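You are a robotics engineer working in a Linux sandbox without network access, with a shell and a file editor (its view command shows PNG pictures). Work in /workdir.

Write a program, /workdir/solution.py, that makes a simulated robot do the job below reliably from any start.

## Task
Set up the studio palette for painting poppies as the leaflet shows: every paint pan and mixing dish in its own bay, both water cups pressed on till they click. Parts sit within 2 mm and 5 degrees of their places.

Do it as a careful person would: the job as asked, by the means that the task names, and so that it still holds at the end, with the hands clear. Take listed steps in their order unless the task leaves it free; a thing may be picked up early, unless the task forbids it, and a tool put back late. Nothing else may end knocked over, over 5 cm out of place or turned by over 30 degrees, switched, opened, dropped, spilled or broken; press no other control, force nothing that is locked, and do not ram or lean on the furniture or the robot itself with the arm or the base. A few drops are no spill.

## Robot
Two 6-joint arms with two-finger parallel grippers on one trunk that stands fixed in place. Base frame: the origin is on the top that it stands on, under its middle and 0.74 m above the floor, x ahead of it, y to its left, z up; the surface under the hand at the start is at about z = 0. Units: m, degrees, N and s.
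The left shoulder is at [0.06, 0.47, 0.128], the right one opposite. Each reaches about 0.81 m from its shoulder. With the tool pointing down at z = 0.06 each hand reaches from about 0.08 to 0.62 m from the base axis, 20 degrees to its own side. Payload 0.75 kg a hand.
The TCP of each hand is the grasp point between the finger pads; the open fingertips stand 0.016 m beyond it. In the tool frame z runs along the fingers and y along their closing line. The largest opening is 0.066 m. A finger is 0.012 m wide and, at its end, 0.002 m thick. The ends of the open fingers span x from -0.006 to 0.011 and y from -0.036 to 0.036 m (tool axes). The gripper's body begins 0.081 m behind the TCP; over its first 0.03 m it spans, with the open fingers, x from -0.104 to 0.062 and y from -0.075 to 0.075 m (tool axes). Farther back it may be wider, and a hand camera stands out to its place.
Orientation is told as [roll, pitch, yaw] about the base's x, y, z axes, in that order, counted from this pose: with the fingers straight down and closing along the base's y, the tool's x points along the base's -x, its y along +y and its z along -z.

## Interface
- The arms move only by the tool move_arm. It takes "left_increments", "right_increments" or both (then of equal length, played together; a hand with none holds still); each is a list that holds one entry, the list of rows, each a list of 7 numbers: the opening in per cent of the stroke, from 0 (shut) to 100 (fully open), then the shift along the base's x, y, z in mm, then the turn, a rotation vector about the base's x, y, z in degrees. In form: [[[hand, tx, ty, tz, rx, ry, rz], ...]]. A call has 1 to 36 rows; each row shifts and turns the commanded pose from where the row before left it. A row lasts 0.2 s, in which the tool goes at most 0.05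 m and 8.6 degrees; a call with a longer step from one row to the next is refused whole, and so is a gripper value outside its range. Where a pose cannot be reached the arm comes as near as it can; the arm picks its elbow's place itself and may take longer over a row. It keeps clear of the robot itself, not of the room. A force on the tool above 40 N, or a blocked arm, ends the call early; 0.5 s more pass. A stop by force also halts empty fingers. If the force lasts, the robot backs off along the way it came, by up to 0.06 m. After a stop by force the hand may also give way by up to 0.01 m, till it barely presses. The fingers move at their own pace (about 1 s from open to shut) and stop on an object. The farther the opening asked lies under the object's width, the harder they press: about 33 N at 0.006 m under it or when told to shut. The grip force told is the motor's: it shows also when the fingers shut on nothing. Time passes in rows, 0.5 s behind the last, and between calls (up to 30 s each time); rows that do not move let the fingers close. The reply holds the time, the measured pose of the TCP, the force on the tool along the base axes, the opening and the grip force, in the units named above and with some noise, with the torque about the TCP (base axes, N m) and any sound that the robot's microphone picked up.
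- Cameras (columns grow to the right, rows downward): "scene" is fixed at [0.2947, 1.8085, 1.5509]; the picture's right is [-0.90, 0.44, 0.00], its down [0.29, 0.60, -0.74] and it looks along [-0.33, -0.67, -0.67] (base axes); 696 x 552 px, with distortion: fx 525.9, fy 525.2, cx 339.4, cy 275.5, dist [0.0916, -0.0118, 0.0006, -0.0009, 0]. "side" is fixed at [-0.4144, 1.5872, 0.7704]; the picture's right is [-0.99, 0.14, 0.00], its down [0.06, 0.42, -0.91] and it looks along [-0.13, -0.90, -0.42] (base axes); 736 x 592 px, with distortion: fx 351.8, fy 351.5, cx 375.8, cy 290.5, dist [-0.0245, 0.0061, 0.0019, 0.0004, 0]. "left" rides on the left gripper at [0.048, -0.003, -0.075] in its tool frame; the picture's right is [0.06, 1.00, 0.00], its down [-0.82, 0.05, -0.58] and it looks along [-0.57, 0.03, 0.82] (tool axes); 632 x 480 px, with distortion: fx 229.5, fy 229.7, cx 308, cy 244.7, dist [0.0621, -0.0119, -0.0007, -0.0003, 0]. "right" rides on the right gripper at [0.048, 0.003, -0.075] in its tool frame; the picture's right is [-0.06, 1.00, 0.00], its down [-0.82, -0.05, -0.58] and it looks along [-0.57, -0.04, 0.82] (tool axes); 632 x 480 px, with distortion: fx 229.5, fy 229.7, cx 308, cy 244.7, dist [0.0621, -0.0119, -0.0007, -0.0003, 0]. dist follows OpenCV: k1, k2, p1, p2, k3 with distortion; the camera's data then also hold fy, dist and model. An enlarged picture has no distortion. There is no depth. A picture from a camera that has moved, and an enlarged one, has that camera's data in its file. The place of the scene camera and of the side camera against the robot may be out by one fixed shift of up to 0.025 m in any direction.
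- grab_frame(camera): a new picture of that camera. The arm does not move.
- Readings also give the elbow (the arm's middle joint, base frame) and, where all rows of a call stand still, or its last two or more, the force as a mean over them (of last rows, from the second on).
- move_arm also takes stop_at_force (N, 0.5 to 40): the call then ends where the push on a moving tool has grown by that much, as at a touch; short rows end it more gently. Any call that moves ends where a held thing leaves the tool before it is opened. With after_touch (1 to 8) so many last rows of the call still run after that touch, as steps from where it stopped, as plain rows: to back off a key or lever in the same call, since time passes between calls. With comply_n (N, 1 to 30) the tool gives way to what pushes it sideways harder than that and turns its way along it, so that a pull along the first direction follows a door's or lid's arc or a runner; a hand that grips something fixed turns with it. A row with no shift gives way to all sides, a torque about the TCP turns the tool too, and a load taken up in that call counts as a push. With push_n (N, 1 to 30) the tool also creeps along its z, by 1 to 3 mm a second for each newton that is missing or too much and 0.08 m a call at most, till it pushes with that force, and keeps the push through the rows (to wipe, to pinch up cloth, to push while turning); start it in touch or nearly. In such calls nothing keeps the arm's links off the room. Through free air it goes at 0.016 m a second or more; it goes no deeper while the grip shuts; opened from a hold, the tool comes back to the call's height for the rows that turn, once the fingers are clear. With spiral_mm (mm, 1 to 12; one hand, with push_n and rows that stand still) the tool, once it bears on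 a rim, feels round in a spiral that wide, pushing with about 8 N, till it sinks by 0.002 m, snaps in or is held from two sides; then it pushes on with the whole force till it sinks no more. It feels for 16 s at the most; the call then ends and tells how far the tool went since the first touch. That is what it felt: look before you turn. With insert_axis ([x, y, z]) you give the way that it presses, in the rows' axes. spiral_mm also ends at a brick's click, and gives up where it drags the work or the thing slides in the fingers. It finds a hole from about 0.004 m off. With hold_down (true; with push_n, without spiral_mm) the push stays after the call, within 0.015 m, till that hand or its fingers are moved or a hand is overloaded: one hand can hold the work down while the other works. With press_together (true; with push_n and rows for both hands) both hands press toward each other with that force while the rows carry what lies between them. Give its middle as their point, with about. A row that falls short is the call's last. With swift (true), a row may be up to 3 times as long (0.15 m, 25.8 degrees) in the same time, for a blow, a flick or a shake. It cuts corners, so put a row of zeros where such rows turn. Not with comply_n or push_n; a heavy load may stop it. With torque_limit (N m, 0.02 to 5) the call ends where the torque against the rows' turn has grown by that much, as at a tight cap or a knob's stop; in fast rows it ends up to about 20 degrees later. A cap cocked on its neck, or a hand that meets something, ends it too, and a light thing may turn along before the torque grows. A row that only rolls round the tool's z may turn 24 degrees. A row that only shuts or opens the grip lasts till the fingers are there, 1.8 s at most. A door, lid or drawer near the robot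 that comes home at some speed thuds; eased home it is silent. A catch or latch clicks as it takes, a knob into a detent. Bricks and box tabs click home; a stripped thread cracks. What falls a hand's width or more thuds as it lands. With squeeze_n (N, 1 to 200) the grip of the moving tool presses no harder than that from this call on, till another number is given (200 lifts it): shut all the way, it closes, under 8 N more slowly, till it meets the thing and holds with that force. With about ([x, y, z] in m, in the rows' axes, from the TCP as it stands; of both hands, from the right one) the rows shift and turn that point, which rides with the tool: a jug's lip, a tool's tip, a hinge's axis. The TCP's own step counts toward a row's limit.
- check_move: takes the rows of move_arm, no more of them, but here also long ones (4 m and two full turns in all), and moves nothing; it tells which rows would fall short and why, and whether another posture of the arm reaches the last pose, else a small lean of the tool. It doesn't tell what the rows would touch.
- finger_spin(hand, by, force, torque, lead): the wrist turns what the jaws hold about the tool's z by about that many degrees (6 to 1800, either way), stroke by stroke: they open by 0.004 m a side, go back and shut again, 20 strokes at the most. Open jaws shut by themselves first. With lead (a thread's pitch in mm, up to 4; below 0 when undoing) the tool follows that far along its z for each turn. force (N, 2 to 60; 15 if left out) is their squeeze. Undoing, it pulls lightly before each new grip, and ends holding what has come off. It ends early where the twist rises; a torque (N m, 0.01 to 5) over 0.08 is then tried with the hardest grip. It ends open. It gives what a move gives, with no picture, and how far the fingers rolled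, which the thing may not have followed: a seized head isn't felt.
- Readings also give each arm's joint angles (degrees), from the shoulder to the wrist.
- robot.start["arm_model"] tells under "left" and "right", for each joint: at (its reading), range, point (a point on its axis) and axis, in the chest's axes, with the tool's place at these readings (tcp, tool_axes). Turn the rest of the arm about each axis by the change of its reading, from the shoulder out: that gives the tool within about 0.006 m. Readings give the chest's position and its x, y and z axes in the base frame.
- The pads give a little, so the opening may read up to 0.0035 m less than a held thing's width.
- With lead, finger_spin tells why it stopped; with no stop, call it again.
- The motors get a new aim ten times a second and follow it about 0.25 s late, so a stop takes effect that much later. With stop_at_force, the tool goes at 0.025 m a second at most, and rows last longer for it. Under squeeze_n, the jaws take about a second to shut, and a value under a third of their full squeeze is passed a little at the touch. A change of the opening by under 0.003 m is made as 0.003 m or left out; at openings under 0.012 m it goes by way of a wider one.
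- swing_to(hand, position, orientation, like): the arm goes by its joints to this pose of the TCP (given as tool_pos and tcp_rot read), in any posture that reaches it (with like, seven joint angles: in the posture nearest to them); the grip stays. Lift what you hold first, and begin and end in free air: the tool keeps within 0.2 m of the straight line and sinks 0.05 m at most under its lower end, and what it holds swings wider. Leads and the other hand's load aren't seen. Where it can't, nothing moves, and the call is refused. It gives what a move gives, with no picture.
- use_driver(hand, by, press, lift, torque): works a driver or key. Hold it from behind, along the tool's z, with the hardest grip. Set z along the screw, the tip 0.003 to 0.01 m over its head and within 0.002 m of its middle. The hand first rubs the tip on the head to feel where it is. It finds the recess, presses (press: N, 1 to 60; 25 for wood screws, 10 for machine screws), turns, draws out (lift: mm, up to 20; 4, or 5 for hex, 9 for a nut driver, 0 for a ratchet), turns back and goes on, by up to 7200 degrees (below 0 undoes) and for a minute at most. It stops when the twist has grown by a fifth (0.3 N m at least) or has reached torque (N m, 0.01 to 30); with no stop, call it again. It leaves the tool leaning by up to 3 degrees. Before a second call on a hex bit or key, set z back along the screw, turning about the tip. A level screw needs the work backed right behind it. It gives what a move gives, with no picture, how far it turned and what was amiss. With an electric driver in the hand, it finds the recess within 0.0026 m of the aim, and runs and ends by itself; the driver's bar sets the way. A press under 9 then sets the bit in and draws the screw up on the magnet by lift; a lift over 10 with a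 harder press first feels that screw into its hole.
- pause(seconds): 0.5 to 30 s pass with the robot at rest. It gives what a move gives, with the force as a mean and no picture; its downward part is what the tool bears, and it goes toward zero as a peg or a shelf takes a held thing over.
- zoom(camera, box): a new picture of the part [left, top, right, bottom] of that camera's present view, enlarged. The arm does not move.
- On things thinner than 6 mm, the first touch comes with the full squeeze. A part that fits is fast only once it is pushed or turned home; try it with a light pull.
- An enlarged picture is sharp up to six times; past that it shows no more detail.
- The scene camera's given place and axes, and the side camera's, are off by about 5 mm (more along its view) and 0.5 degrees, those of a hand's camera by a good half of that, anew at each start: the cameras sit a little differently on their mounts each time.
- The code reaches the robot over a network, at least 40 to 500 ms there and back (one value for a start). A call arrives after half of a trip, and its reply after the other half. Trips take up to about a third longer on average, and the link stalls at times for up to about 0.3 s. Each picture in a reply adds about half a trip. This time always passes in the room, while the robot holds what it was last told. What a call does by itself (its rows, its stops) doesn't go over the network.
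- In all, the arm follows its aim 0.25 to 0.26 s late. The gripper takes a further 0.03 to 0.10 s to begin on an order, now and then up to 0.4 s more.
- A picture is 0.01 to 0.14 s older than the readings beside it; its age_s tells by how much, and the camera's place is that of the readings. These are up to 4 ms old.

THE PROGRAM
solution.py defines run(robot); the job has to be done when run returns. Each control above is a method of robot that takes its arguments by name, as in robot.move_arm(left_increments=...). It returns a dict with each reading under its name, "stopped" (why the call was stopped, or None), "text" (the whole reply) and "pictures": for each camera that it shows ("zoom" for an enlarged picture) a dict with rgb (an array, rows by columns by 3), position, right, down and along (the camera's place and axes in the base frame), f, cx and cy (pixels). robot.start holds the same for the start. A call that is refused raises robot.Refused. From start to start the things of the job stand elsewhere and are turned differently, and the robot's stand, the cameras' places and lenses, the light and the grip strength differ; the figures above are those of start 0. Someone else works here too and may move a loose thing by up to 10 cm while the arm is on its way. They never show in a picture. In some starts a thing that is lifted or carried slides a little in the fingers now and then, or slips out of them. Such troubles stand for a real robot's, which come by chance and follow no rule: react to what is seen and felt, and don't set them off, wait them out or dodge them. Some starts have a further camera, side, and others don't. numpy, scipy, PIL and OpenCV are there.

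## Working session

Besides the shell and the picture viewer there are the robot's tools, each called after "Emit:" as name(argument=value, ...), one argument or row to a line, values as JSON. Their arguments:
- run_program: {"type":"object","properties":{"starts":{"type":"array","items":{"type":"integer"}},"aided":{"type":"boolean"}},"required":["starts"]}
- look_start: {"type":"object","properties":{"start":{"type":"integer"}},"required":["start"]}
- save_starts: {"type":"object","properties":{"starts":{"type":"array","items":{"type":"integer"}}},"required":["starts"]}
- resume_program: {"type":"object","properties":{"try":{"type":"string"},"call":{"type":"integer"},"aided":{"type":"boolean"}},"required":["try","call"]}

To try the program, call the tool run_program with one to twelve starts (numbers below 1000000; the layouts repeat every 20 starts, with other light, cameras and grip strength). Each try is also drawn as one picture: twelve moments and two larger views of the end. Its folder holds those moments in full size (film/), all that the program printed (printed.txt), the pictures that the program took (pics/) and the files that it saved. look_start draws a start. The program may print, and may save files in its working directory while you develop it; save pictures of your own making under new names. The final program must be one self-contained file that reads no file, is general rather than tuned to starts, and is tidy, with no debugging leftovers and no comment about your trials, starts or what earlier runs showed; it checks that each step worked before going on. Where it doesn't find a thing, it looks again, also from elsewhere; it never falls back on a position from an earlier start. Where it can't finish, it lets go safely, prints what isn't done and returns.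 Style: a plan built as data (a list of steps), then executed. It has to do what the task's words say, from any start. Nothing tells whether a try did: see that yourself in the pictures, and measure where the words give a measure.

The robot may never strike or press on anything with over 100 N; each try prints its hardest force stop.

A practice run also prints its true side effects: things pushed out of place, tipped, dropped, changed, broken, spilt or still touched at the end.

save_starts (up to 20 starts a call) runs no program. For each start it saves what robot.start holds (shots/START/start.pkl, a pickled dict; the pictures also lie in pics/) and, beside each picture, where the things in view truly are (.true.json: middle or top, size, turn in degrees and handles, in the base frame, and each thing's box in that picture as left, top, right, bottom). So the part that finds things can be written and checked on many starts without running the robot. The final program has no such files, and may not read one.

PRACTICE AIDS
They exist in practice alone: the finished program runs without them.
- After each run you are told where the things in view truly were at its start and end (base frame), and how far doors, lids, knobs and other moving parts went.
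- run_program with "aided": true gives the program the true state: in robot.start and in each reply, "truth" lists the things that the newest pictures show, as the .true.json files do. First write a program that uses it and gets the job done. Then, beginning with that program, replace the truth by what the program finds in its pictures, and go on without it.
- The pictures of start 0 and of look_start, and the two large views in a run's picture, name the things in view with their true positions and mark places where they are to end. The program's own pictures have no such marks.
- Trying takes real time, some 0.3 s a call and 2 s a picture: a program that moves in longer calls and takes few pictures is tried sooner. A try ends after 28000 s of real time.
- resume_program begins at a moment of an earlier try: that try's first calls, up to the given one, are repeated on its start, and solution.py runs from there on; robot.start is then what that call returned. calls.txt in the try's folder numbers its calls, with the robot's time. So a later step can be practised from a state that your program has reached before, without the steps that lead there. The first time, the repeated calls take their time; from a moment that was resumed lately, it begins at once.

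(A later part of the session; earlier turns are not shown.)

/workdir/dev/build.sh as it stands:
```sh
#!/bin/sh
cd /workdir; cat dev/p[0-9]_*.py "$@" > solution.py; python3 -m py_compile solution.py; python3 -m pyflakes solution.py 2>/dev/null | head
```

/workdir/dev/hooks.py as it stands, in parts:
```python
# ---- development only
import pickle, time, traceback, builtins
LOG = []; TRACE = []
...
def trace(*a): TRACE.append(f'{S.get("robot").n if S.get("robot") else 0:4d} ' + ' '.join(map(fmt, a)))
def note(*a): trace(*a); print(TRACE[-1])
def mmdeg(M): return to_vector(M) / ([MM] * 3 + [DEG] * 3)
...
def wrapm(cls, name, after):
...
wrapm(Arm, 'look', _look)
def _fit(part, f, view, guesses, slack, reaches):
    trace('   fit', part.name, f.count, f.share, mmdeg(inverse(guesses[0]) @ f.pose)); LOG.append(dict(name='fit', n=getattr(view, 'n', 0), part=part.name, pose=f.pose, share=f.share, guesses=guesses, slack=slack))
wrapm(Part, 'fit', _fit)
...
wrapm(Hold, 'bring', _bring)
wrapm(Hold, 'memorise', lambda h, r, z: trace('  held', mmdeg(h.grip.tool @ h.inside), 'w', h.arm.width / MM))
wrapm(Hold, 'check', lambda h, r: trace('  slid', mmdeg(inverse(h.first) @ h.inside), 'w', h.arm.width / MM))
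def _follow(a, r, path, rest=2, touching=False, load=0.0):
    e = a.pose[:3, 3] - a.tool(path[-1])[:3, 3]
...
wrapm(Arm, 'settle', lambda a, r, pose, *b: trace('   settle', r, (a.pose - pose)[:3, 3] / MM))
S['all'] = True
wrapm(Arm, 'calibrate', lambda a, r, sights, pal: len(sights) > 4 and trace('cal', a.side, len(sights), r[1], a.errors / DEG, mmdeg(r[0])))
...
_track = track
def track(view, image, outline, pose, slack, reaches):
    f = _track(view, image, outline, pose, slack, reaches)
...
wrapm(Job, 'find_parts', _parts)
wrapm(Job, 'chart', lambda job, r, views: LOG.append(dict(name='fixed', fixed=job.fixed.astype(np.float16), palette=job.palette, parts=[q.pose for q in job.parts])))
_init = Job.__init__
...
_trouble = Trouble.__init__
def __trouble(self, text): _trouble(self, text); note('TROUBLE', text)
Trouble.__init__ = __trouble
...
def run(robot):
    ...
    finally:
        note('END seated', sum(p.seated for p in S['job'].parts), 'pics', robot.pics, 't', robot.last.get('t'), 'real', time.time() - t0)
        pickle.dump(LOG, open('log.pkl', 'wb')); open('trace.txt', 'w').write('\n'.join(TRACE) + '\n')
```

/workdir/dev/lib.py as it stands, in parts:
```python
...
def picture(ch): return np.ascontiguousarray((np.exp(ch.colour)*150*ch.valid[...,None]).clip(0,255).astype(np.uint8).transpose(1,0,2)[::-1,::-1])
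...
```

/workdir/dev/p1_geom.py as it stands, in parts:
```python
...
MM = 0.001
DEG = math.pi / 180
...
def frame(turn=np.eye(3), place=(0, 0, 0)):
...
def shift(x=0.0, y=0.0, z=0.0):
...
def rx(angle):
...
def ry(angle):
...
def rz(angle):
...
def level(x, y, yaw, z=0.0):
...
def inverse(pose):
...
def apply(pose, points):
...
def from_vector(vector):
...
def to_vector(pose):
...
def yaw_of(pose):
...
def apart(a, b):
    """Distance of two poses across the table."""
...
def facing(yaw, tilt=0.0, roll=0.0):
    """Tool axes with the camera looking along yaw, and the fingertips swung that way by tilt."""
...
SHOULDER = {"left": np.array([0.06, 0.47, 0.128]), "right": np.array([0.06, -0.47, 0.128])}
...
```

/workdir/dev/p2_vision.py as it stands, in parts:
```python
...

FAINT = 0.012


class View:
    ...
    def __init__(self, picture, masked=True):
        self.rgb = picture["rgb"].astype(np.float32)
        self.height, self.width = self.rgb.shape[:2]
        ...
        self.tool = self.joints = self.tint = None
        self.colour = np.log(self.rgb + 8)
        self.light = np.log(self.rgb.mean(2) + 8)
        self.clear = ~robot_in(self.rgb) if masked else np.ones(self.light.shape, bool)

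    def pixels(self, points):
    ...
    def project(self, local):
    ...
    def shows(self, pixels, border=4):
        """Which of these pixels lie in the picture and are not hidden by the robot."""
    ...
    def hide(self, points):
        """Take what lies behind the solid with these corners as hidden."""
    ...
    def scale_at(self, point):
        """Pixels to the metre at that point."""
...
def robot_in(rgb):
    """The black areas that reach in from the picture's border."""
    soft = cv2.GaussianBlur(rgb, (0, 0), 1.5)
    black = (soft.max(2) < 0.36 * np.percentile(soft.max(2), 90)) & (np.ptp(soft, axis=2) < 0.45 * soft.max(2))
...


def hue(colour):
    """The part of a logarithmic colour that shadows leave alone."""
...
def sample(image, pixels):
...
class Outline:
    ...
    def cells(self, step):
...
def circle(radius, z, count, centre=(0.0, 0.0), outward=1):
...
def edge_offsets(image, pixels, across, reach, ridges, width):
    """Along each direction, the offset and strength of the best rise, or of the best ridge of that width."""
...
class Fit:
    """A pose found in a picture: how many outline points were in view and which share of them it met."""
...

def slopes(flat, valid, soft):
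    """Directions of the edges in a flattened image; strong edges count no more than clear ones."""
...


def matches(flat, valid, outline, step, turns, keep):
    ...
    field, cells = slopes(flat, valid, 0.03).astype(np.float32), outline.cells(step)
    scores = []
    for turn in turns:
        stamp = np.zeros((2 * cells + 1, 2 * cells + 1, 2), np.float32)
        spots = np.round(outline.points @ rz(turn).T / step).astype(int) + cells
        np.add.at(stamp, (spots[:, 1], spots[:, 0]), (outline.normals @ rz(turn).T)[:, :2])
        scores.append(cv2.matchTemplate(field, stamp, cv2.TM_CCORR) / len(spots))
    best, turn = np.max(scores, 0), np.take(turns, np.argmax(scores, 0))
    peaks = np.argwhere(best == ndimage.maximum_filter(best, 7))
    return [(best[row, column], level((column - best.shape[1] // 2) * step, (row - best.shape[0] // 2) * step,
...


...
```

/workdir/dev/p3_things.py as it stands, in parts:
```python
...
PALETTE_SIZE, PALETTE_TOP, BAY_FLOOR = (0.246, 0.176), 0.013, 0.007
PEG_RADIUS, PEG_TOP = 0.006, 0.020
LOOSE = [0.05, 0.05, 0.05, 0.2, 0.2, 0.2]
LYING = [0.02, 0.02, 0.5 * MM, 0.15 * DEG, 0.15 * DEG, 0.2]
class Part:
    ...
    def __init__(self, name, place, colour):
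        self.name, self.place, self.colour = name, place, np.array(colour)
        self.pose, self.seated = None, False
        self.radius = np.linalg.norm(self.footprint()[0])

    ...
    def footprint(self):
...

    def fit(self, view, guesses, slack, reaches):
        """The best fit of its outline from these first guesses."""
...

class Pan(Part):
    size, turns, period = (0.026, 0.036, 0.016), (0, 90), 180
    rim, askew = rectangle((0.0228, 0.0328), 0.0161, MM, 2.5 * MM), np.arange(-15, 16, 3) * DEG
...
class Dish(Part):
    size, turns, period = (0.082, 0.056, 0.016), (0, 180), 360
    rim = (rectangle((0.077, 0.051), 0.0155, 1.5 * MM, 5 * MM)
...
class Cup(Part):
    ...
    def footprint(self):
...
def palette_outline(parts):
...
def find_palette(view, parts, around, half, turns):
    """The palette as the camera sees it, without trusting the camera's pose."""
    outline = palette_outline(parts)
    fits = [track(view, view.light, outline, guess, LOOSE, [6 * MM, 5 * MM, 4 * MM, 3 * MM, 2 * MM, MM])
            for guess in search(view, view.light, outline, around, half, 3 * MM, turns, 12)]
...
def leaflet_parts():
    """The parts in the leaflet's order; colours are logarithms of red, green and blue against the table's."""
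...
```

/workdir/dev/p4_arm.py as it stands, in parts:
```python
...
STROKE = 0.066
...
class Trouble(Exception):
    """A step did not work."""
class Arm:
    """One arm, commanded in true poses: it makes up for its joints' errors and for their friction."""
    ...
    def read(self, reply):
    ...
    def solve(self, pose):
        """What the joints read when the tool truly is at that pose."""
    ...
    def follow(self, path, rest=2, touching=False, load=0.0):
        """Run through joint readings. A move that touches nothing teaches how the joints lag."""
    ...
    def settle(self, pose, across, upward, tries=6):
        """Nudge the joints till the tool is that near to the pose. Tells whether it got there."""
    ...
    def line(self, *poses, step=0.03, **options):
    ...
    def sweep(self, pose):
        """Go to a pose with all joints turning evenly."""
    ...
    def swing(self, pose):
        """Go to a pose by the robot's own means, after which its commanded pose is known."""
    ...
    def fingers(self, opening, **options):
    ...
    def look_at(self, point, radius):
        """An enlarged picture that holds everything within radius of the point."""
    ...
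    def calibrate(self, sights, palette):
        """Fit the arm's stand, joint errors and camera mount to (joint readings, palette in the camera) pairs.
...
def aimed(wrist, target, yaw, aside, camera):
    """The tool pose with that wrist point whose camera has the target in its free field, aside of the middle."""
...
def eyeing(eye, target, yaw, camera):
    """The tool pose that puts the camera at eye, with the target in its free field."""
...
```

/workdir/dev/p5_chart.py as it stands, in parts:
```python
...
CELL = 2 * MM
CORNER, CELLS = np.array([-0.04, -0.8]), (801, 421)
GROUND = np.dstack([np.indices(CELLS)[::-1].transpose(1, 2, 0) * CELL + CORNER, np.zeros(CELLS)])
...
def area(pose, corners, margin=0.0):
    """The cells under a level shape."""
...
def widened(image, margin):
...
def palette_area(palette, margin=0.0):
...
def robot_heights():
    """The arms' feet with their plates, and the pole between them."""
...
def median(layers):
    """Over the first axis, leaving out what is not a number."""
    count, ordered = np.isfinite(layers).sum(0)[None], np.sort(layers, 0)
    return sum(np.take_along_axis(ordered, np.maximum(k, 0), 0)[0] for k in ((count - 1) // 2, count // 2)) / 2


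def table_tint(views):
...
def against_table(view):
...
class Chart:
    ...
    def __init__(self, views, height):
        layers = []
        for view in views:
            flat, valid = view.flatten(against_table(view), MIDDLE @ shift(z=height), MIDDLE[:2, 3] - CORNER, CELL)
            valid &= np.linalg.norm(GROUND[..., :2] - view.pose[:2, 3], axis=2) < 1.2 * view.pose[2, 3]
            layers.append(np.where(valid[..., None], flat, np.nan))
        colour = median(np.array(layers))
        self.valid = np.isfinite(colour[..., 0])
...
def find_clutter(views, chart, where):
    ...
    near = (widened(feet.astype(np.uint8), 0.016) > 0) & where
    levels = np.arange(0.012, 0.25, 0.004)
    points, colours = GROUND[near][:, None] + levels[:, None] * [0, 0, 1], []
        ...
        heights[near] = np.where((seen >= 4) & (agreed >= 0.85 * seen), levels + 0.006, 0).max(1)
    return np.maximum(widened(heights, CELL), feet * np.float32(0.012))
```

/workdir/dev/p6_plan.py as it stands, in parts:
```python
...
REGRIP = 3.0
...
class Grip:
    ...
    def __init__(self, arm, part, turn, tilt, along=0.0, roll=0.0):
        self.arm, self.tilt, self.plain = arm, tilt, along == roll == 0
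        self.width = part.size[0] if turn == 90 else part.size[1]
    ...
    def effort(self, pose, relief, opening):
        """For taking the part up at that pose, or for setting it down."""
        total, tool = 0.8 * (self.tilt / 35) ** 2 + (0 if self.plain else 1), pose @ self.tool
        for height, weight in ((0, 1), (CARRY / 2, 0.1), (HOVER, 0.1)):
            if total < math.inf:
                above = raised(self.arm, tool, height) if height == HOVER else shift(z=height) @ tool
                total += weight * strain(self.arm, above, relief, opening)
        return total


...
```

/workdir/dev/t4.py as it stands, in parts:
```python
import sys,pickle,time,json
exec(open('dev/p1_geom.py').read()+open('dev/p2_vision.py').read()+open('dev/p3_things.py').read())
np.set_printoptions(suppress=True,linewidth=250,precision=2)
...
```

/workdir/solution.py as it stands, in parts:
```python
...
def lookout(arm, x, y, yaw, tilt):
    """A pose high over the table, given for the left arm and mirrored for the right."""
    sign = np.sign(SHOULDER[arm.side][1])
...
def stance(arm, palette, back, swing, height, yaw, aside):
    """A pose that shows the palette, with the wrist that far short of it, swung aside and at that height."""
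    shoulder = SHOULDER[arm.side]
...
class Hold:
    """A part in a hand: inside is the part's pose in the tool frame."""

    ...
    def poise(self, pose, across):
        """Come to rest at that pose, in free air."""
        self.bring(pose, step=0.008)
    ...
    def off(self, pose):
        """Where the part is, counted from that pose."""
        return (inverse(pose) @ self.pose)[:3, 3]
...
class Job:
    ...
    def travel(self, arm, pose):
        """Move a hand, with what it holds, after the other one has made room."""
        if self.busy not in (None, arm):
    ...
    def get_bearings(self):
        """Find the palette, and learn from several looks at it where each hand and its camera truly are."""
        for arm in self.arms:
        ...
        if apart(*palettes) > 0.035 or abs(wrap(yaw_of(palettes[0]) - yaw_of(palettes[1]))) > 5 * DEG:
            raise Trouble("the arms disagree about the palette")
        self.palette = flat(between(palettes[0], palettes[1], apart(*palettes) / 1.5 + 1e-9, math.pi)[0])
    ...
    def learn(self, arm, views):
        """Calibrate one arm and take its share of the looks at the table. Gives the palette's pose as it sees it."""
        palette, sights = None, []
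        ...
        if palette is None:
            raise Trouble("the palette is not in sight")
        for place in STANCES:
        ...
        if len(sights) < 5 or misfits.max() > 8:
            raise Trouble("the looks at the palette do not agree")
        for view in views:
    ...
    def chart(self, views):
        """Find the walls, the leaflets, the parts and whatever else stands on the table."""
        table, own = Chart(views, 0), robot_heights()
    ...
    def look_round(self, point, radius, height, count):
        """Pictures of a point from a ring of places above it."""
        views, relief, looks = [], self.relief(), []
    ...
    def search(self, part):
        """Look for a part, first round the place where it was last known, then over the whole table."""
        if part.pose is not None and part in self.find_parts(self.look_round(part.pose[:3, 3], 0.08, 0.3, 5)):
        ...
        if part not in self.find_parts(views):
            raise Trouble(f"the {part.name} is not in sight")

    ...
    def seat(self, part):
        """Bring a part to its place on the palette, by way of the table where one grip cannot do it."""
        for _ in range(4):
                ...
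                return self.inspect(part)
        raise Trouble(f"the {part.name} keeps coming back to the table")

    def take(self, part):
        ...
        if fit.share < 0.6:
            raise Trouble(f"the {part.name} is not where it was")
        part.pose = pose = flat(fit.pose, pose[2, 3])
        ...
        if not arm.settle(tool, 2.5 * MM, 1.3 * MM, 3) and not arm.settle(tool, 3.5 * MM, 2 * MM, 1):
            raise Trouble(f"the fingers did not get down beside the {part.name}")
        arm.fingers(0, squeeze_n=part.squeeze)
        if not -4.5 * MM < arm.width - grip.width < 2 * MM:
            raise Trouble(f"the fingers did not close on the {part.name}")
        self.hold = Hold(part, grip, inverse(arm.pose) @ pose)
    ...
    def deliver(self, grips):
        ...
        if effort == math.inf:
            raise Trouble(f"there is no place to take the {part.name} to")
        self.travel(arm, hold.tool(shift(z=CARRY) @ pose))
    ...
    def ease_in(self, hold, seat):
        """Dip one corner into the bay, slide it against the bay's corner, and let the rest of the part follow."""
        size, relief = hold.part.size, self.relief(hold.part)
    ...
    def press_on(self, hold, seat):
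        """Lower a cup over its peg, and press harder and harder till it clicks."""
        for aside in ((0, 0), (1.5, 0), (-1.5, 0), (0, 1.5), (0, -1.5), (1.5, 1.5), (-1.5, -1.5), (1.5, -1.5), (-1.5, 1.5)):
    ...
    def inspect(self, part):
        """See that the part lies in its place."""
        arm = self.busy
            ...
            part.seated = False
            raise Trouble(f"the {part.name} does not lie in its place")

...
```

View /workdir/v/a.png

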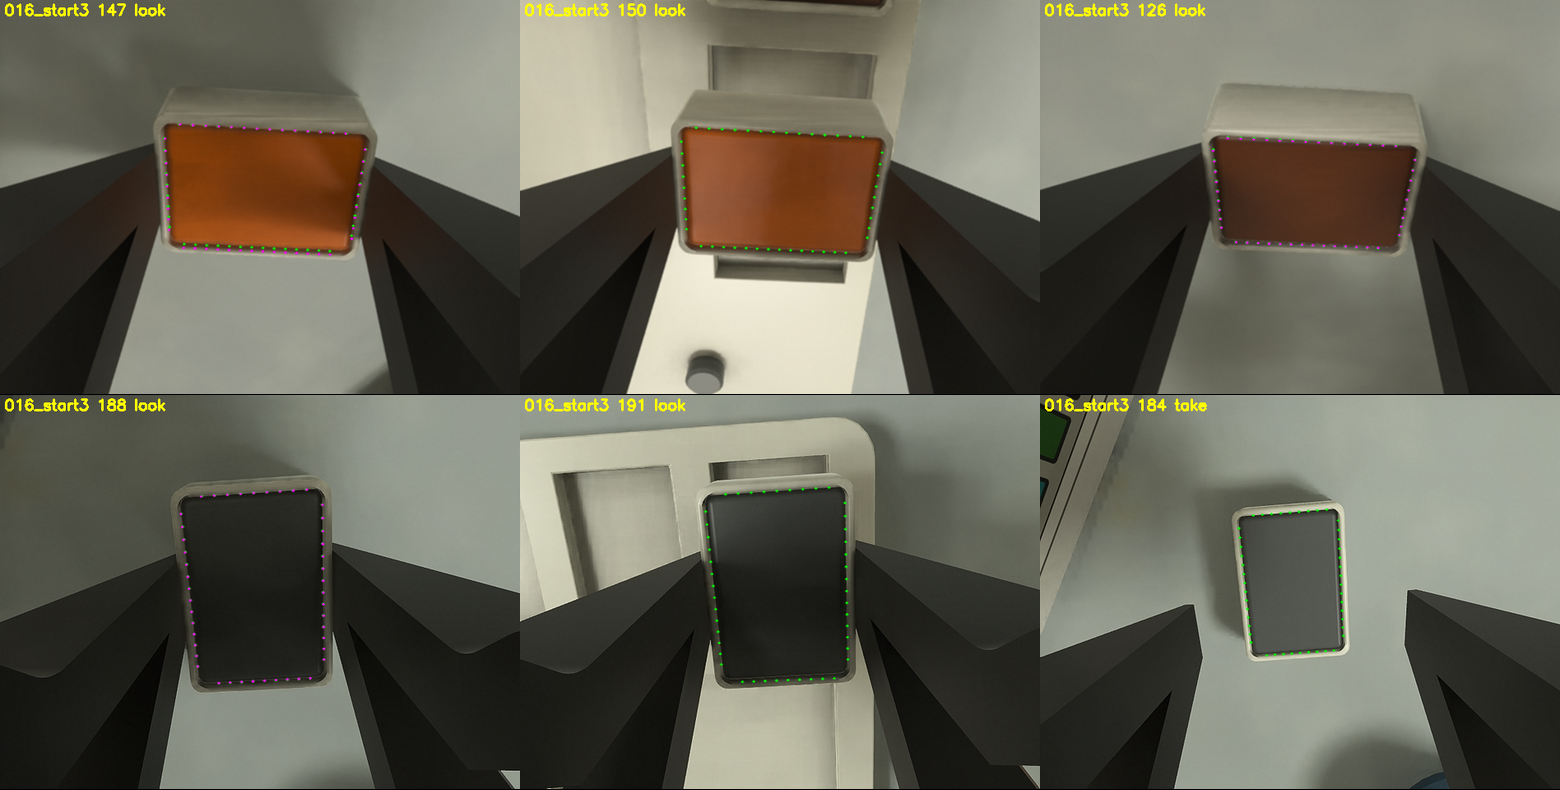

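```bash
cd /workdir; python3 - <<'E'
p='dev/p2_vision.py'; s=open(p).read()
s=s.replace('''self.rgb = picture["rgb"].astype(np.float32)''','''self.rgb = picture["rgb"]''')
s=s.replace('''        self.colour = np.log(self.rgb + 8)
        self.light = np.log(self.rgb.mean(2) + 8)
        self.clear = ~robot_in(self.rgb) if masked else np.ones(self.light.shape, bool)
''','''        self.light = np.log(self.rgb.mean(2, dtype=np.float32) + 8)
        self.clear = ~robot_in(self.rgb) if masked else np.ones(self.light.shape, bool)

    @property
    def colour(self):
        return np.log(self.rgb.astype(np.float32) + 8)
''')
s=s.replace("soft = cv2.GaussianBlur(rgb, (0, 0), 1.5)","soft = cv2.GaussianBlur(rgb.astype(np.float32), (0, 0), 1.5)")
a=s.index('def track('); b=s.index('def slopes(')
s=s[:a]+'''class Edges:
    """The edges that an image shows within reach of an outline at that pose."""

    def __init__(self, view, image, outline, pose, reach):
        self.view, self.camera, scale = view, inverse(view.pose), view.scale_at(pose[:3, 3])
        reach = max(1.5, reach * scale)
        pixels, ahead, aside = (view.project(apply(self.camera @ pose, outline.points + extra))
                                for extra in (0, 1e-4 * outline.normals, 1e-4 * np.cross([0, 0, 1], outline.normals)))
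        seen = view.shows(pixels)
        self.points = outline.points[seen]
        if len(self.points) < FEWEST:
            return
        pixels, ahead, aside = pixels[seen], ahead[seen] - pixels[seen], aside[seen] - pixels[seen]
        across = np.stack([aside[:, 1], -aside[:, 0]], 1) / (np.linalg.norm(aside, axis=1, keepdims=True) + 1e-12)
        self.across = across * np.sign((across * ahead).sum(1))[:, None]
        offsets, strength = edge_offsets(image, pixels, self.across, reach, outline.ridges[seen], 1.5 * MM * scale)
        self.pixels, self.strong = pixels + offsets[:, None] * self.across, strength > FAINT
        self.noise, self.near = max(0.4, 0.12 * MM * scale, reach / 4), max(0.8, 0.35 * MM * scale)

    def misses(self, pose):
        return ((self.view.project(apply(self.camera @ pose, self.points)) - self.pixels) * self.across).sum(1)

    def pull(self, pose):
        """The normal equations for a small change of the pose."""
        miss = self.misses(pose)
        slope = np.stack([(self.misses(pose @ nudge) - miss) / 1e-5 for nudge in NUDGES])
        weight = self.strong / (self.noise ** 2 + miss ** 2) * min(1.0, 60 / len(miss))
        return (slope * weight) @ np.c_[slope.T, miss]


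def track(sights, pose, slack, reaches):
    """Pull an outline onto the edges in (view, image, outline) sights; slack limits each of the six coordinates."""
    expected, stiffness = pose, np.diag(np.array(slack, float) ** -2)
    for reach in reaches:
        found = [edges for edges in (Edges(*sight, pose, reach) for sight in sights) if len(edges.points) >= FEWEST]
        if not found:
            return Fit(pose)
        for _ in range(3):
            pull = sum(edges.pull(pose) for edges in found)
            stray = stiffness @ to_vector(inverse(expected) @ pose)
            pose = pose @ from_vector(-np.linalg.solve(pull[:, :6] + stiffness, pull[:, 6] + stray))
    met = np.concatenate([(np.abs(edges.misses(pose)) < edges.near) & edges.strong for edges in found])
    return Fit(pose, len(met), met.mean())


'''+s[b:]
s=s.replace("FAINT = 0.012\n","FAINT, FEWEST = 0.012, 12\nNUDGES = [from_vector(1e-5 * axis) for axis in np.eye(6)]\n")
s=s.replace('''    scores = []
    for turn in turns:
        stamp = np.zeros((2 * cells + 1, 2 * cells + 1, 2), np.float32)
        spots = np.round(outline.points @ rz(turn).T / step).astype(int) + cells
        np.add.at(stamp, (spots[:, 1], spots[:, 0]), (outline.normals @ rz(turn).T)[:, :2])
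        scores.append(cv2.matchTemplate(field, stamp, cv2.TM_CCORR) / len(spots))
    best, turn = np.max(scores, 0), np.take(turns, np.argmax(scores, 0))
''','''    best, turn = -1, 0
    for angle in turns:
        stamp = np.zeros((2 * cells + 1, 2 * cells + 1, 2), np.float32)
        spots = np.round(outline.points @ rz(angle).T / step).astype(int) + cells
        np.add.at(stamp, (spots[:, 1], spots[:, 0]), (outline.normals @ rz(angle).T)[:, :2])
        score = cv2.matchTemplate(field, stamp, cv2.TM_CCORR) / len(spots)
        best, turn = np.maximum(best, score), np.where(score > best, angle, turn)
''')
open(p,'w').write(s)

p='dev/p3_things.py'; s=open(p).read()
a=s.index('    def fit(self'); b=s.index('class Pan(')
s=s[:a]+'''    def fit(self, views, guesses, slack, reaches):
        """The best fit of its outline from these first guesses."""
        images = [self.image(view) for view in views]
        return max((track([(view, image, self.outline(apply(inverse(guess), view.pose[:3, 3])))
                           for view, image in zip(views, images)], guess, slack, reaches) for guess in guesses),
                   key=lambda fit: fit.share)

    def find(self, view, near):
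        """Where it lies on the same plane as near, if that is within a finger's width of it."""
        guesses = search(view, self.image(view), self.rim, near, (0.014, 0.014), 0.7 * MM, self.askew, 3)
        fit = self.fit([view], guesses, LYING, [1.5 * MM, MM, 0.5 * MM])
        found, eye = inverse(near) @ fit.pose, apply(inverse(near), view.pose[:3, 3])
        top = eye + (self.top(found) - eye) * (eye[2] - self.size[2]) / (eye[2] - self.top(found)[2])
        return Fit(near @ level(top[0], top[1], yaw_of(found)), fit.count, fit.share)


'''+s[b:]
s=s.replace("fits = [track(view, view.light, outline, guess, LOOSE,","fits = [track([(view, view.light, outline)], guess, LOOSE,")
s=s.replace("size, turns, period = (0.026, 0.036, 0.016), (0, 90), 180","size, turns, period, dip = (0.026, 0.036, 0.016), (0, 90), 180, 2.8 * MM")
s=s.replace("size, turns, period = (0.082, 0.056, 0.016), (0, 180), 360","size, turns, period, dip = (0.082, 0.056, 0.016), (0, 180), 360, 4.2 * MM")
s=s.replace("self.pose, self.seated = None, False","self.pose, self.sure, self.seated = None, False, False")
open(p,'w').write(s)

p='dev/p5_chart.py'; s=open(p).read()
s=s.replace('''    """Over the first axis, leaving out what is not a number."""
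    count, ordered = np.isfinite(layers).sum(0)[None], np.sort(layers, 0)
    return sum(np.take_along_axis(ordered, np.maximum(k, 0), 0)[0] for k in ((count - 1) // 2, count // 2)) / 2
''','''    """Over the first axis, leaving out what is not a number. Sorts the layers."""
    layers.sort(0)
    count = np.isfinite(layers).sum(0)[None]
    return sum(np.take_along_axis(layers, np.maximum(k, 0), 0)[0] for k in ((count - 1) // 2, count // 2)) / 2
''')
s=s.replace('''        layers = []
        for view in views:
            flat, valid''','''        layers = np.empty((len(views), *CELLS, 3), np.float32)
        for layer, view in zip(layers, views):
            flat, valid''')
s=s.replace("layers.append(np.where(valid[..., None], flat, np.nan))\n        colour = median(np.array(layers))","layer[:] = np.where(valid[..., None], flat, np.nan)\n        colour = median(layers)")
a=s.index('    levels = np.arange(0.012, 0.25'); b=s.index('    return np.maximum(widened(heights, CELL)')
s=s[:a]+'''    levels, cells = np.arange(0.012, 0.25, 0.004), np.argwhere(near)
    images, heights = [against_table(view) for view in views], np.zeros(CELLS, np.float32)
    for first in range(0, len(cells), 500):
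        batch = tuple(cells[first:first + 500].T)
        pixels = [view.pixels(GROUND[batch][:, None] + levels[:, None] * [0, 0, 1]) for view in views]
        colours = np.array([np.where(view.shows(spots)[..., None], sample(image, spots), np.nan)
                            for view, image, spots in zip(views, images, pixels)])
        usual, seen = median(colours.copy()), np.isfinite(colours[..., 0]).sum(0)
        agreed = (striking(colours) & (np.linalg.norm(hue(colours - usual), axis=-1) < 0.25)).sum(0)
        heights[batch] = np.where((seen >= 4) & (agreed >= 0.85 * seen), levels + 0.006, 0).max(1)
'''+s[b:]
open(p,'w').write(s)

p='dev/p6_plan.py'; s=open(p).read()
s=s.replace("self.arm, self.tilt, self.plain = arm, tilt, along == roll == 0","self.arm, self.turn, self.tilt, self.plain = arm, turn, tilt, along == roll == 0")
s=s.replace('''        total, tool = 0.8 * (self.tilt / 35) ** 2 + (0 if self.plain else 1), pose @ self.tool
        for height, weight in ((0, 1), (CARRY / 2, 0.1), (HOVER, 0.1)):
            if total < math.inf:
                above = raised(self.arm, tool, height) if height == HOVER else shift(z=height) @ tool
                total += weight * strain(self.arm, above, relief, opening)
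        return total
''','''        total = 0.8 * (self.tilt / 35) ** 2 + (0 if self.plain else 1)
        for height, weight in ((0, 1), (CARRY / 2, 0.1), (HOVER, 0.1)):
            if total < math.inf:
                total += weight * strain(self.arm, self.over(pose, height), relief, opening)
        return total

    def over(self, pose, height):
        """The tool's pose that far above the part."""
        tool = pose @ shift(z=height) @ self.tool
        return raised(self.arm, tool, 0) if height > CARRY else tool
''')
open(p,'w').write(s)
E
cat > dev/p7_job.py <<'E'


# ---------------------------------------------------------------- a part in a hand

RIM = PALETTE_TOP - BAY_FLOOR
PEG_MISSES = np.array([(0, 0), (1, 0), (-1, 0), (0, 1), (0, -1), (1, 1), (-1, -1), (1, -1), (-1, 1)]) * 1.5 * MM


class Hold:
    """A part in a hand: inside is the part's pose in the tool frame."""

    def __init__(self, part, grip, grips):
        self.part, self.grip, self.grips, self.arm, self.setbacks = part, grip, grips, grip.arm, 0
        self.width = self.arm.width
        if not -4.5 * MM < self.width - grip.width < 2 * MM:
            raise Trouble(f"the fingers did not close on the {part.name}")
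        self.inside = inverse(self.arm.pose) @ part.pose
        view = self.look()
        fit = part.find(view, part.pose)
        if fit.share < 0.5:
            raise Trouble(f"the {part.name} is not seen between the fingers")
        self.inside = inverse(view.tool) @ fit.pose

    @property
    def pose(self):
        return self.arm.pose @ self.inside

    @property
    def lost(self):
        return self.arm.width < 0.5 * self.width

    def tool(self, pose):
        return pose @ inverse(self.inside)

    def bring(self, *poses, **options):
        self.arm.line(*map(self.tool, poses), **options)

    def poise(self, pose, across):
        """Come to rest at that pose, in free air."""
        self.bring(pose, step=0.008)
        self.arm.settle(self.tool(pose), across, 1.5 * MM, 8)

    def off(self, pose):
        """Where the part is, counted from that pose."""
        return (inverse(pose) @ self.pose)[:3, 3]

    def look(self):
        return self.arm.look_at(self.part.top(self.pose), self.part.radius + 0.012)

    def check(self):
        """See whether the part has slid. Between flat pads it can only shift along them and turn on them."""
        view, part = self.look(), self.part
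        start, closing = view.tool @ self.inside, rz(self.grip.turn * DEG)[:, 1] ** 2 > 0.5
        slack = np.r_[np.where(closing, 0.3 * MM, 3 * MM), np.where(closing, 4 * DEG, 0.3 * DEG)]
        guesses = [shift(z=-drop * MM) @ start @ from_vector(np.r_[0, 0, 0, closing * turn * DEG])
                   for drop, turn in itertools.product((0, 3, 7), (0, 10, -10))]
        fit = part.fit([view], guesses, slack, [3 * MM, 2 * MM, MM, 0.5 * MM])
        if fit.share < 0.5:
            raise Trouble(f"the {part.name} is not seen between the fingers")
        moved = view.pixels(apply(fit.pose, part.rim.points)) - view.pixels(apply(start, part.rim.points))
        if np.linalg.norm(moved, axis=1).mean() > 0.7 * MM * view.scale_at(part.top(start)):
            self.inside = inverse(view.tool) @ fit.pose

    def set_down(self, pose):
        self.poise(shift(z=6 * MM) @ pose, 3 * MM)
        self.bring(pose, step=0.003)
        if not self.arm.settle(self.tool(pose), 8 * MM, 2.5 * MM, 1):
            raise Trouble(f"something lies under the {self.part.name}")

    def ease_in(self, seat, relief):
        """Dip one corner into the bay, slide it against the bay's corner, and let the rest of the part follow."""
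        part = self.part

        def at(corner, ahead, height, lean=1.0):
            slopes = lean * part.dip * np.array(corner) / part.size[:2]
            return seat @ frame(ry(slopes[0]) @ rx(-slopes[1]), (*(ahead * np.array(corner)), height))

        corners = sorted(itertools.product((1, -1), (1, -1)), key=lambda corner: strain(
            self.arm, self.tool(at(corner, -MM, RIM)), relief, self.grip.width))
        for corner in corners[:2]:
            self.poise(at(corner, -3 * MM, RIM + part.dip + 3.5 * MM), 1.3 * MM)
            self.bring(at(corner, -3 * MM, 4 * MM), step=0.003, touching=True)
            for ahead, lean in ((1.5 * MM, 1), (2.5 * MM, 0.6), (4 * MM, 0.6)):
                height = self.off(seat)[2]
                if height > RIM + part.dip:
                    break
                self.bring(at(corner, ahead, height - 0.3 * MM, lean), at(corner, ahead, 1.5 * MM, 0.6),
                           step=0.002, touching=True)
                if self.off(seat)[2] < RIM - 1.3 * MM:
                    ahead = np.clip(self.off(seat)[:2] * corner - 0.3 * MM, -2 * MM, 2 * MM)
                    for depth in (0.5 * MM, 2 * MM):
                        self.bring(at(corner, ahead, -depth, 0), step=0.008, touching=True)
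                        if self.off(seat)[2] < 1.5 * MM:
                            return
            self.bring(shift(z=RIM + 7 * MM - self.off(seat)[2]) @ self.pose, step=0.005, touching=True)
        raise Trouble(f"the {part.name} does not go into its bay")

    def press_on(self, seat):
        """Lower a cup over its peg, and press harder and harder till it clicks."""
        arm = self.arm
        for aside in PEG_MISSES:
            aim = seat @ shift(*aside)
            self.poise(shift(z=10 * MM) @ aim, 0.8 * MM)
            arm.sounds.clear()
            self.bring(aim, step=0.003, touching=True)
            if self.off(seat)[2] < 3.5 * MM:
                break
        else:
            raise Trouble(f"the {self.part.name} does not find its peg")
        joints = arm.joints
        for load in (10, 15, 20, 25, 30, 35):
            if "snap" not in arm.sounds:
                arm.follow([joints], rest=3, touching=True, load=load)
        clicked = "snap" in arm.sounds
        arm.follow([arm.joints], touching=True)
        if not clicked:
            raise Trouble(f"the {self.part.name} does not click")


# ---------------------------------------------------------------- the job

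PARKED = (0.33, 0.44, 0, 0)
LOOKOUTS = [(0.36, 0.15, 0, 0), (0.47, 0.2, 0, 15), (0.46, 0.4, 0, 15), (0.34, 0.44, -90, -12),
            (0.34, 0.27, -90, 0), (0.32, 0.1, -90, 0), (0.17, 0.2, 0, -5), (0.28, 0.44, 0, -12)]
STANCES = [(0.16, 0, 0.40, 0, 0), (0.12, 8, 0.36, 55, 15), (0.10, -8, 0.36, -55, -15), (0.27, 0, 0.36, -35, 10),
           (0.27, -12, 0.34, 35, -15), (0.08, 0, 0.34, 100, 0), (0.2, -20, 0.40, -90, 0)]


def lookout(arm, x, y, yaw, tilt):
    """A pose high over the table, given for the left arm and mirrored for the right."""
    sign = np.sign(SHOULDER[arm.side][1])
    return frame(facing(sign * yaw * DEG, tilt * DEG), (x, sign * y, 0.3))


def stance(arm, palette, back, swing, height, yaw, aside):
    """A pose that shows the palette, with the wrist that far short of it, swung aside and at that height."""
    shoulder = SHOULDER[arm.side]
    way, sign = palette[:3, 3] - shoulder, np.sign(shoulder[1])
    bearing = math.atan2(way[1], way[0])
    out = np.clip(math.hypot(way[0], way[1]) - back, 0.25, math.sqrt(0.575 ** 2 - (height - shoulder[2]) ** 2))
    wrist = shoulder + rz(bearing - sign * swing * DEG) @ [out, 0, height - shoulder[2]]
    return aimed(wrist, palette[:3, 3], bearing + sign * yaw * DEG, sign * aside * DEG, arm.camera)


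def flat(pose, z=0.0):
    return level(pose[0, 3], pose[1, 3], yaw_of(pose), z)


class Job:
    def __init__(self, robot):
        self.arms = [Arm(robot, side) for side in ("right", "left")]
        self.parts, self.palette, self.fixed = leaflet_parts(), None, robot_heights()
        self.busy = self.hold = None

    # ---- moving

    def relief(self, without=None):
        heights = np.maximum(self.fixed, palette_area(self.palette) * np.float32(PALETTE_TOP))
        for part in self.parts:
            if isinstance(part, Cup):
                heights[area(part.seat(self.palette), circle(PEG_RADIUS, 0, 8).points)] = PEG_TOP
        for part in self.parts:
            if part is not without and part.pose is not None:
                heights = np.maximum(heights, area(part.pose, part.footprint()) * np.float32(part.top(part.pose)[2]))
        return Relief(heights)

    def travel(self, arm, pose):
        """Move a hand, with what it holds, after the other one has made room."""
        if self.busy not in (None, arm):
            self.travel(self.busy, lookout(self.busy, *PARKED))
        self.busy, part, load = arm, None, np.empty((0, 3))
        if self.hold:
            part, load = self.hold.part, apply(self.hold.inside, self.hold.part.footprint())
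        way = route(arm, arm.pose, pose, self.relief(part), round(max(arm.width, arm.opening), 3), load)
        arm.follow([arm.solve(step) for step in way])

    def rise(self, height):
        """Draw the busy hand straight up till its tool point is at least that high."""
        arm = self.busy
        if arm and arm.pose[2, 3] < height - 5 * MM:
            missing = height - arm.pose[2, 3]
            arm.line(shift(z=min(missing, CARRY)) @ arm.pose, raised(arm, arm.pose, missing), step=0.012)

    def recover(self):
        """After a trouble: get the hand into free air, and let go unless it holds its part well."""
        arm, hold = self.busy, self.hold
        if hold and hold.lost:
            hold.part.pose, self.hold = flat(hold.pose), None
        if self.hold:
            hold.setbacks += 1
            self.rise(arm.pose[2, 3] + CARRY + hold.part.floor - hold.pose[2, 3])
        elif arm:
            if arm.opening == 0:
                arm.fingers(arm.width + 2 * FINGER_GAP)
            self.rise(0.09)

    def clear_hands(self):
        if self.hold:
            self.deliver()
        if self.busy:
            self.travel(self.busy, lookout(self.busy, *PARKED))

    # ---- finding things

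    def get_bearings(self):
        """Find the palette, and learn from several looks at it where each hand and its camera truly are."""
        self.busy, views = None, {arm: [] for arm in self.arms}
        for arm in self.arms:
            arm.swing(lookout(arm, *PARKED))
        first, second = (self.learn(arm, views[arm]) for arm in self.arms)
        gap = to_vector(inverse(first) @ second)
        if apart(first, second) > 0.04 or abs(gap[5]) > 6 * DEG:
            raise Trouble("the arms disagree about the palette")
        self.palette = flat(first @ from_vector(gap / 2))
        for arm, palette in zip(self.arms, (first, second)):
            arm.base, arm.tint = self.palette @ inverse(palette) @ arm.base, table_tint(views[arm])
        self.chart([arm.place(view) for arm in self.arms for view in views[arm]])

    def learn(self, arm, views):
        """Calibrate one arm and take its share of the looks at the table. Gives the palette's pose as it sees it."""
        palette, sights = None, []
        for place in LOOKOUTS:
            arm.sweep(lookout(arm, *place))
            views.append(arm.look())
            if palette is None:
                fit = find_palette(views[-1], self.parts, shift(0.35), (0.25, 0.38), np.arange(0, 360, 4) * DEG)
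                if fit.share > 0.8 and fit.count > 250:
                    palette, _ = arm.calibrate([(views[-1].joints, inverse(views[-1].pose) @ fit.pose)], flat(fit.pose))
        if palette is None:
            raise Trouble("the palette is not in sight")
        for place in STANCES:
            arm.sweep(stance(arm, palette, *place))
            view = arm.look()
            views.append(view)
            fit = find_palette(view, self.parts, palette, (0.05, 0.05), np.arange(-12, 13, 3) * DEG)
            if fit.share > 0.85 and fit.count > 250:
                sights.append((view.joints, inverse(view.pose) @ fit.pose))
                palette, misfits = arm.calibrate(sights, palette)
        arm.sweep(lookout(arm, *PARKED))
        if len(sights) < 5 or misfits.max() > 8:
            raise Trouble("the looks at the palette do not agree")
        return palette

    def chart(self, views):
        """Find the walls, the leaflets, the parts and whatever else stands on the table."""
        table, own = Chart(views, 0), robot_heights()
        beside = ~palette_area(self.palette, 4 * MM) & (own == 0)
        room = np.maximum.reduce([own, find_walls(table), find_leaflets(table, beside)])
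        self.fixed = room
        self.find_parts(views, self.parts)
        where = beside & (widened(room, 0.01) == 0)
        for part in self.parts:
            if part.pose is not None:
                where &= ~area(part.pose, part.footprint(), 0.012)
        clutter = find_clutter(views, table, where)
        self.fixed = np.maximum(room, clutter)
        tall = GROUND[(clutter > 0.08) & (np.abs(GROUND[..., 1]) < 0.55)]
        if len(tall):
            views = views + self.look_round(tall[np.argmin(np.abs(tall[:, 1]))] + [0, 0.04, 0.05], 0.13, 0.33, 6)
            self.fixed = np.maximum(room, find_clutter(views, Chart(views, 0), where))

    def look_round(self, point, radius, height, count):
        """Pictures of a point from a ring of places above it."""
        views, relief, looks = [], self.relief(), []
        for bearing in np.arange(count) * 2 * math.pi / count:
            eye = rz(bearing) @ [radius, 0, height] + point * [1, 1, 0]
            options = [(arm, raised(arm, eyeing(eye, point, yaw * DEG, arm.camera), 0))
                       for arm in self.arms for yaw in range(0, 360, 20)]
            costs = [strain(arm, pose, relief, STROKE) + abs(arm.solve(pose)[5]) / 2
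                     + 30 * np.linalg.norm((pose @ arm.camera)[:3, 3] - eye) + (arm is not self.busy) / 2
                     for arm, pose in options]
            if min(costs) < 6:
                looks.append(options[np.argmin(costs)])
        for arm, pose in sorted(looks, key=lambda look: look[0] is not self.busy):
            arm.opening = STROKE
            self.travel(arm, pose)
            views.append(arm.look())
        return views

    def find_parts(self, views, parts):
        """Note where these views show these parts on the table."""
        where = ~palette_area(self.palette, 2 * MM) & (self.fixed < 0.05) & (robot_heights() == 0)
        for part, pose in find_parts(Chart(views, 0.016), parts, where, self.palette).items():
            part.pose, part.sure = pose, True

    def search(self, part):
        """Look for a part, first round the place where it was last known, then over the whole table."""
        loose = [other for other in self.parts if not other.seated]
        if part.pose is not None:
            views = self.look_round(part.pose[:3, 3], 0.08, 0.3, 5)
            if views:
                self.find_parts(views, [other for other in loose if other.pose is None or apart(other.pose, part.pose) < 0.3])
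        if not part.sure:
            views, part.pose = [], None
            for arm, place in itertools.product(self.arms, LOOKOUTS):
                arm.opening = STROKE
                self.travel(arm, lookout(arm, *place))
                views.append(arm.look())
            self.find_parts(views, loose)
        if not part.sure:
            raise Trouble(f"the {part.name} is not in sight")

    def watch_palette(self):
        """Measure anew where the palette is, from higher up if it has been moved. Gives how far it has moved."""
        arm, before, outline = self.busy, self.palette, palette_outline(self.parts)
        for climb in (0, 0.05, 0.08):
            self.rise(arm.pose[2, 3] + climb)
            view, near = arm.look(), before
            if self.hold:
                view.hide(self.hold.part.corners(self.hold.pose))
            if climb:
                near = flat(find_palette(view, self.parts, before, (0.13, 0.13), np.arange(-48, 49, 3) * DEG).pose)
            for part in self.parts:
                if part.seated or part.sure:
                    view.hide(part.corners(part.seat(near) if part.seated else part.pose))
            fit = track([(view, view.light, outline)], near, LYING, [4 * MM, 3 * MM, 2 * MM, MM, 0.6 * MM])
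            if fit.share > 0.65 and fit.count > 30:
                break
        else:
            raise Trouble("the palette is not in sight")
        self.palette = flat(fit.pose)
        for part in self.parts:
            if part.seated:
                part.pose = part.seat(self.palette)
        return apart(before, self.palette) + (climb > 0)

    # ---- handling a part

    def seat(self, part):
        """Bring a part to its place on the palette, by way of the table where one grip cannot do it."""
        for _ in range(6):
            if not self.hold:
                if not part.sure:
                    self.search(part)
                self.take(part)
            if self.deliver():
                return self.inspect(part)
        raise Trouble(f"the {part.name} keeps coming back to the table")

    def take(self, part):
        grip, pose, grips = choose_grip(part, part.seat(self.palette), self.arms, self.relief(part))
        arm = grip.arm
        arm.opening = grip.opening
        self.travel(arm, grip.over(pose, HOVER))
        fit = part.find(arm.look_at(part.top(pose), part.radius + 0.025), pose)
        part.sure = False
        if fit.share < 0.6:
            raise Trouble(f"the {part.name} is not where it was")
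        part.pose = fit.pose
        above, tool = grip.over(part.pose, part.size[2] - part.tip + 6 * MM), grip.over(part.pose, 0)
        arm.line(above, step=0.012)
        arm.settle(above, 1.5 * MM, 3 * MM)
        arm.line(tool, step=0.005)
        if not arm.settle(tool, 2.5 * MM, 1.3 * MM, 3) and not arm.settle(tool, 3.5 * MM, 2 * MM, 1):
            raise Trouble(f"the fingers did not get down beside the {part.name}")
        arm.fingers(0, squeeze_n=part.squeeze)
        self.hold = Hold(part, grip, grips)
        arm.line(grip.over(part.pose, CARRY), step=0.01, rest=1)

    def deliver(self):
        """Carry the held part to its seat, or else to a bare spot on the table. Tells whether it is in its seat."""
        hold = self.hold
        part, seat, relief = hold.part, hold.part.seat(self.palette), self.relief(hold.part)
        effort, pose = onward(part, seat, [hold.grip], relief, [])[hold.grip]
        if effort > REGRIP:
            effort, pose = onward(part, seat, hold.grips, relief, bare_spots(part, relief))[hold.grip]
        if effort == math.inf or hold.setbacks > 1:
            effort, pose = min((efforts(part, spot, [hold.grip], relief)[hold.grip] for spot in bare_spots(part, relief)),
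                               key=lambda option: option[0], default=(math.inf, None))
        if effort == math.inf:
            raise Trouble(f"there is no place to take the {part.name} to")
        self.travel(hold.arm, hold.tool(shift(z=CARRY) @ pose))
        if hold.setbacks < 3:
            hold.check()
        if pose[2, 3] == 0:
            hold.set_down(pose)
            self.release(0)
            return False
        pose = inverse(self.palette) @ pose
        if self.watch_palette() > 8 * MM:
            return False
        if isinstance(part, Cup):
            hold.press_on(self.palette @ pose)
        else:
            hold.ease_in(self.palette @ pose, relief)
        self.release(part.floor)
        return True

    def release(self, floor):
        """Open the fingers a little and draw them up."""
        hold, arm = self.hold, self.hold.arm
        hold.part.pose, hold.part.sure, self.hold = flat(hold.pose, floor), True, None
        arm.fingers(hold.grip.width + 6 * MM)
        self.rise(arm.pose[2, 3] + HOVER)

    def inspect(self, part):
        """See that the part lies in its place."""
        part.seated = True
        self.watch_palette()
        seat = part.seat(self.palette)
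        fit = part.find(self.busy.look_at(part.top(seat), part.radius + 0.02), seat)
        if fit.share < 0.6 or apart(fit.pose, seat) > 1.8 * MM:
            part.seated = part.sure = False
            raise Trouble(f"the {part.name} does not lie in its place")
E
cat > dev/p8_run.py <<'E'


TRIES = 6


def carry_out(job, step, *arguments):
    """Do one step, getting over troubles on the way. Tells whether it is done."""
    for attempt in range(TRIES):
        try:
            if attempt:
                job.recover()
            step(*arguments)
            return True
        except Trouble as trouble:
            print("Trouble:", trouble)
    return False


def run(robot):
    job = Job(robot)
    plan = [("find the palette and its parts", job.get_bearings),
            *((f"put the {part.name} in its place", job.seat, part) for part in job.parts)]
    for done, (_, *step) in enumerate(plan):
        if not carry_out(job, *step):
            print("Not done:", "; ".join(title for title, *_ in plan[done:]))
            break
    carry_out(job, job.clear_hands)
E
python3 - <<'E'
p='/workdir/dev/hooks.py'; s=open(p).read()
s=s.replace("def _fit(part, f, view, guesses, slack, reaches):\n","def _fit(part, f, views, guesses, slack, reaches):\n    view = views[0]\n")
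a=s.index("wrapm(Hold, 'memorise'"); b=s.index('def _follow')
s=s[:a]+'''wrapm(Hold, '__init__', lambda h, r, *a: trace('  held', mmdeg(h.grip.tool @ h.inside), 'w', h.arm.width / MM))
_check = Hold.check
def __check(h):
    a = h.inside; _check(h)
    if a is not h.inside: note('  SLID', h.part.name, mmdeg(inverse(a) @ h.inside), 'w', h.arm.width / MM)
Hold.check = __check
'''+s[b:]
a=s.index("def track("); b=s.index("wrapm(Job, 'chart'")
s=s[:a]+'''def track(sights, pose, slack, reaches):
    f = _track(sights, pose, slack, reaches)
    if traceback.extract_stack(limit=2)[0].name in ('watch_palette',): trace('   palette', f.count, f.share, mmdeg(inverse(pose) @ f.pose))
    return f
wrapm(Job, 'find_parts', lambda job, r, views, parts: trace('found', sum(p.sure for p in parts), 'of', len(parts), 'in', len(views), [p.name for p in parts if not p.sure]))
'''+s[b:]
s=s.replace("def __trouble(self, text): _trouble(self, text); note('TROUBLE', text)","def __trouble(self, text): _trouble(self, text); trace('TROUBLE', text)")
s=s.replace("'real', time.time() - t0)","'real', time.time() - t0, 'MB', resource.getrusage(resource.RUSAGE_SELF).ru_maxrss // 1000, 'cpu', time.process_time())").replace("import pickle, time,","import resource, pickle, time,")
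s=s.replace("S['all'] = True","S['all'] = False")
open(p,'w').write(s)
E
sh dev/build.sh dev/hooks.py
```

```text
(no output)
```

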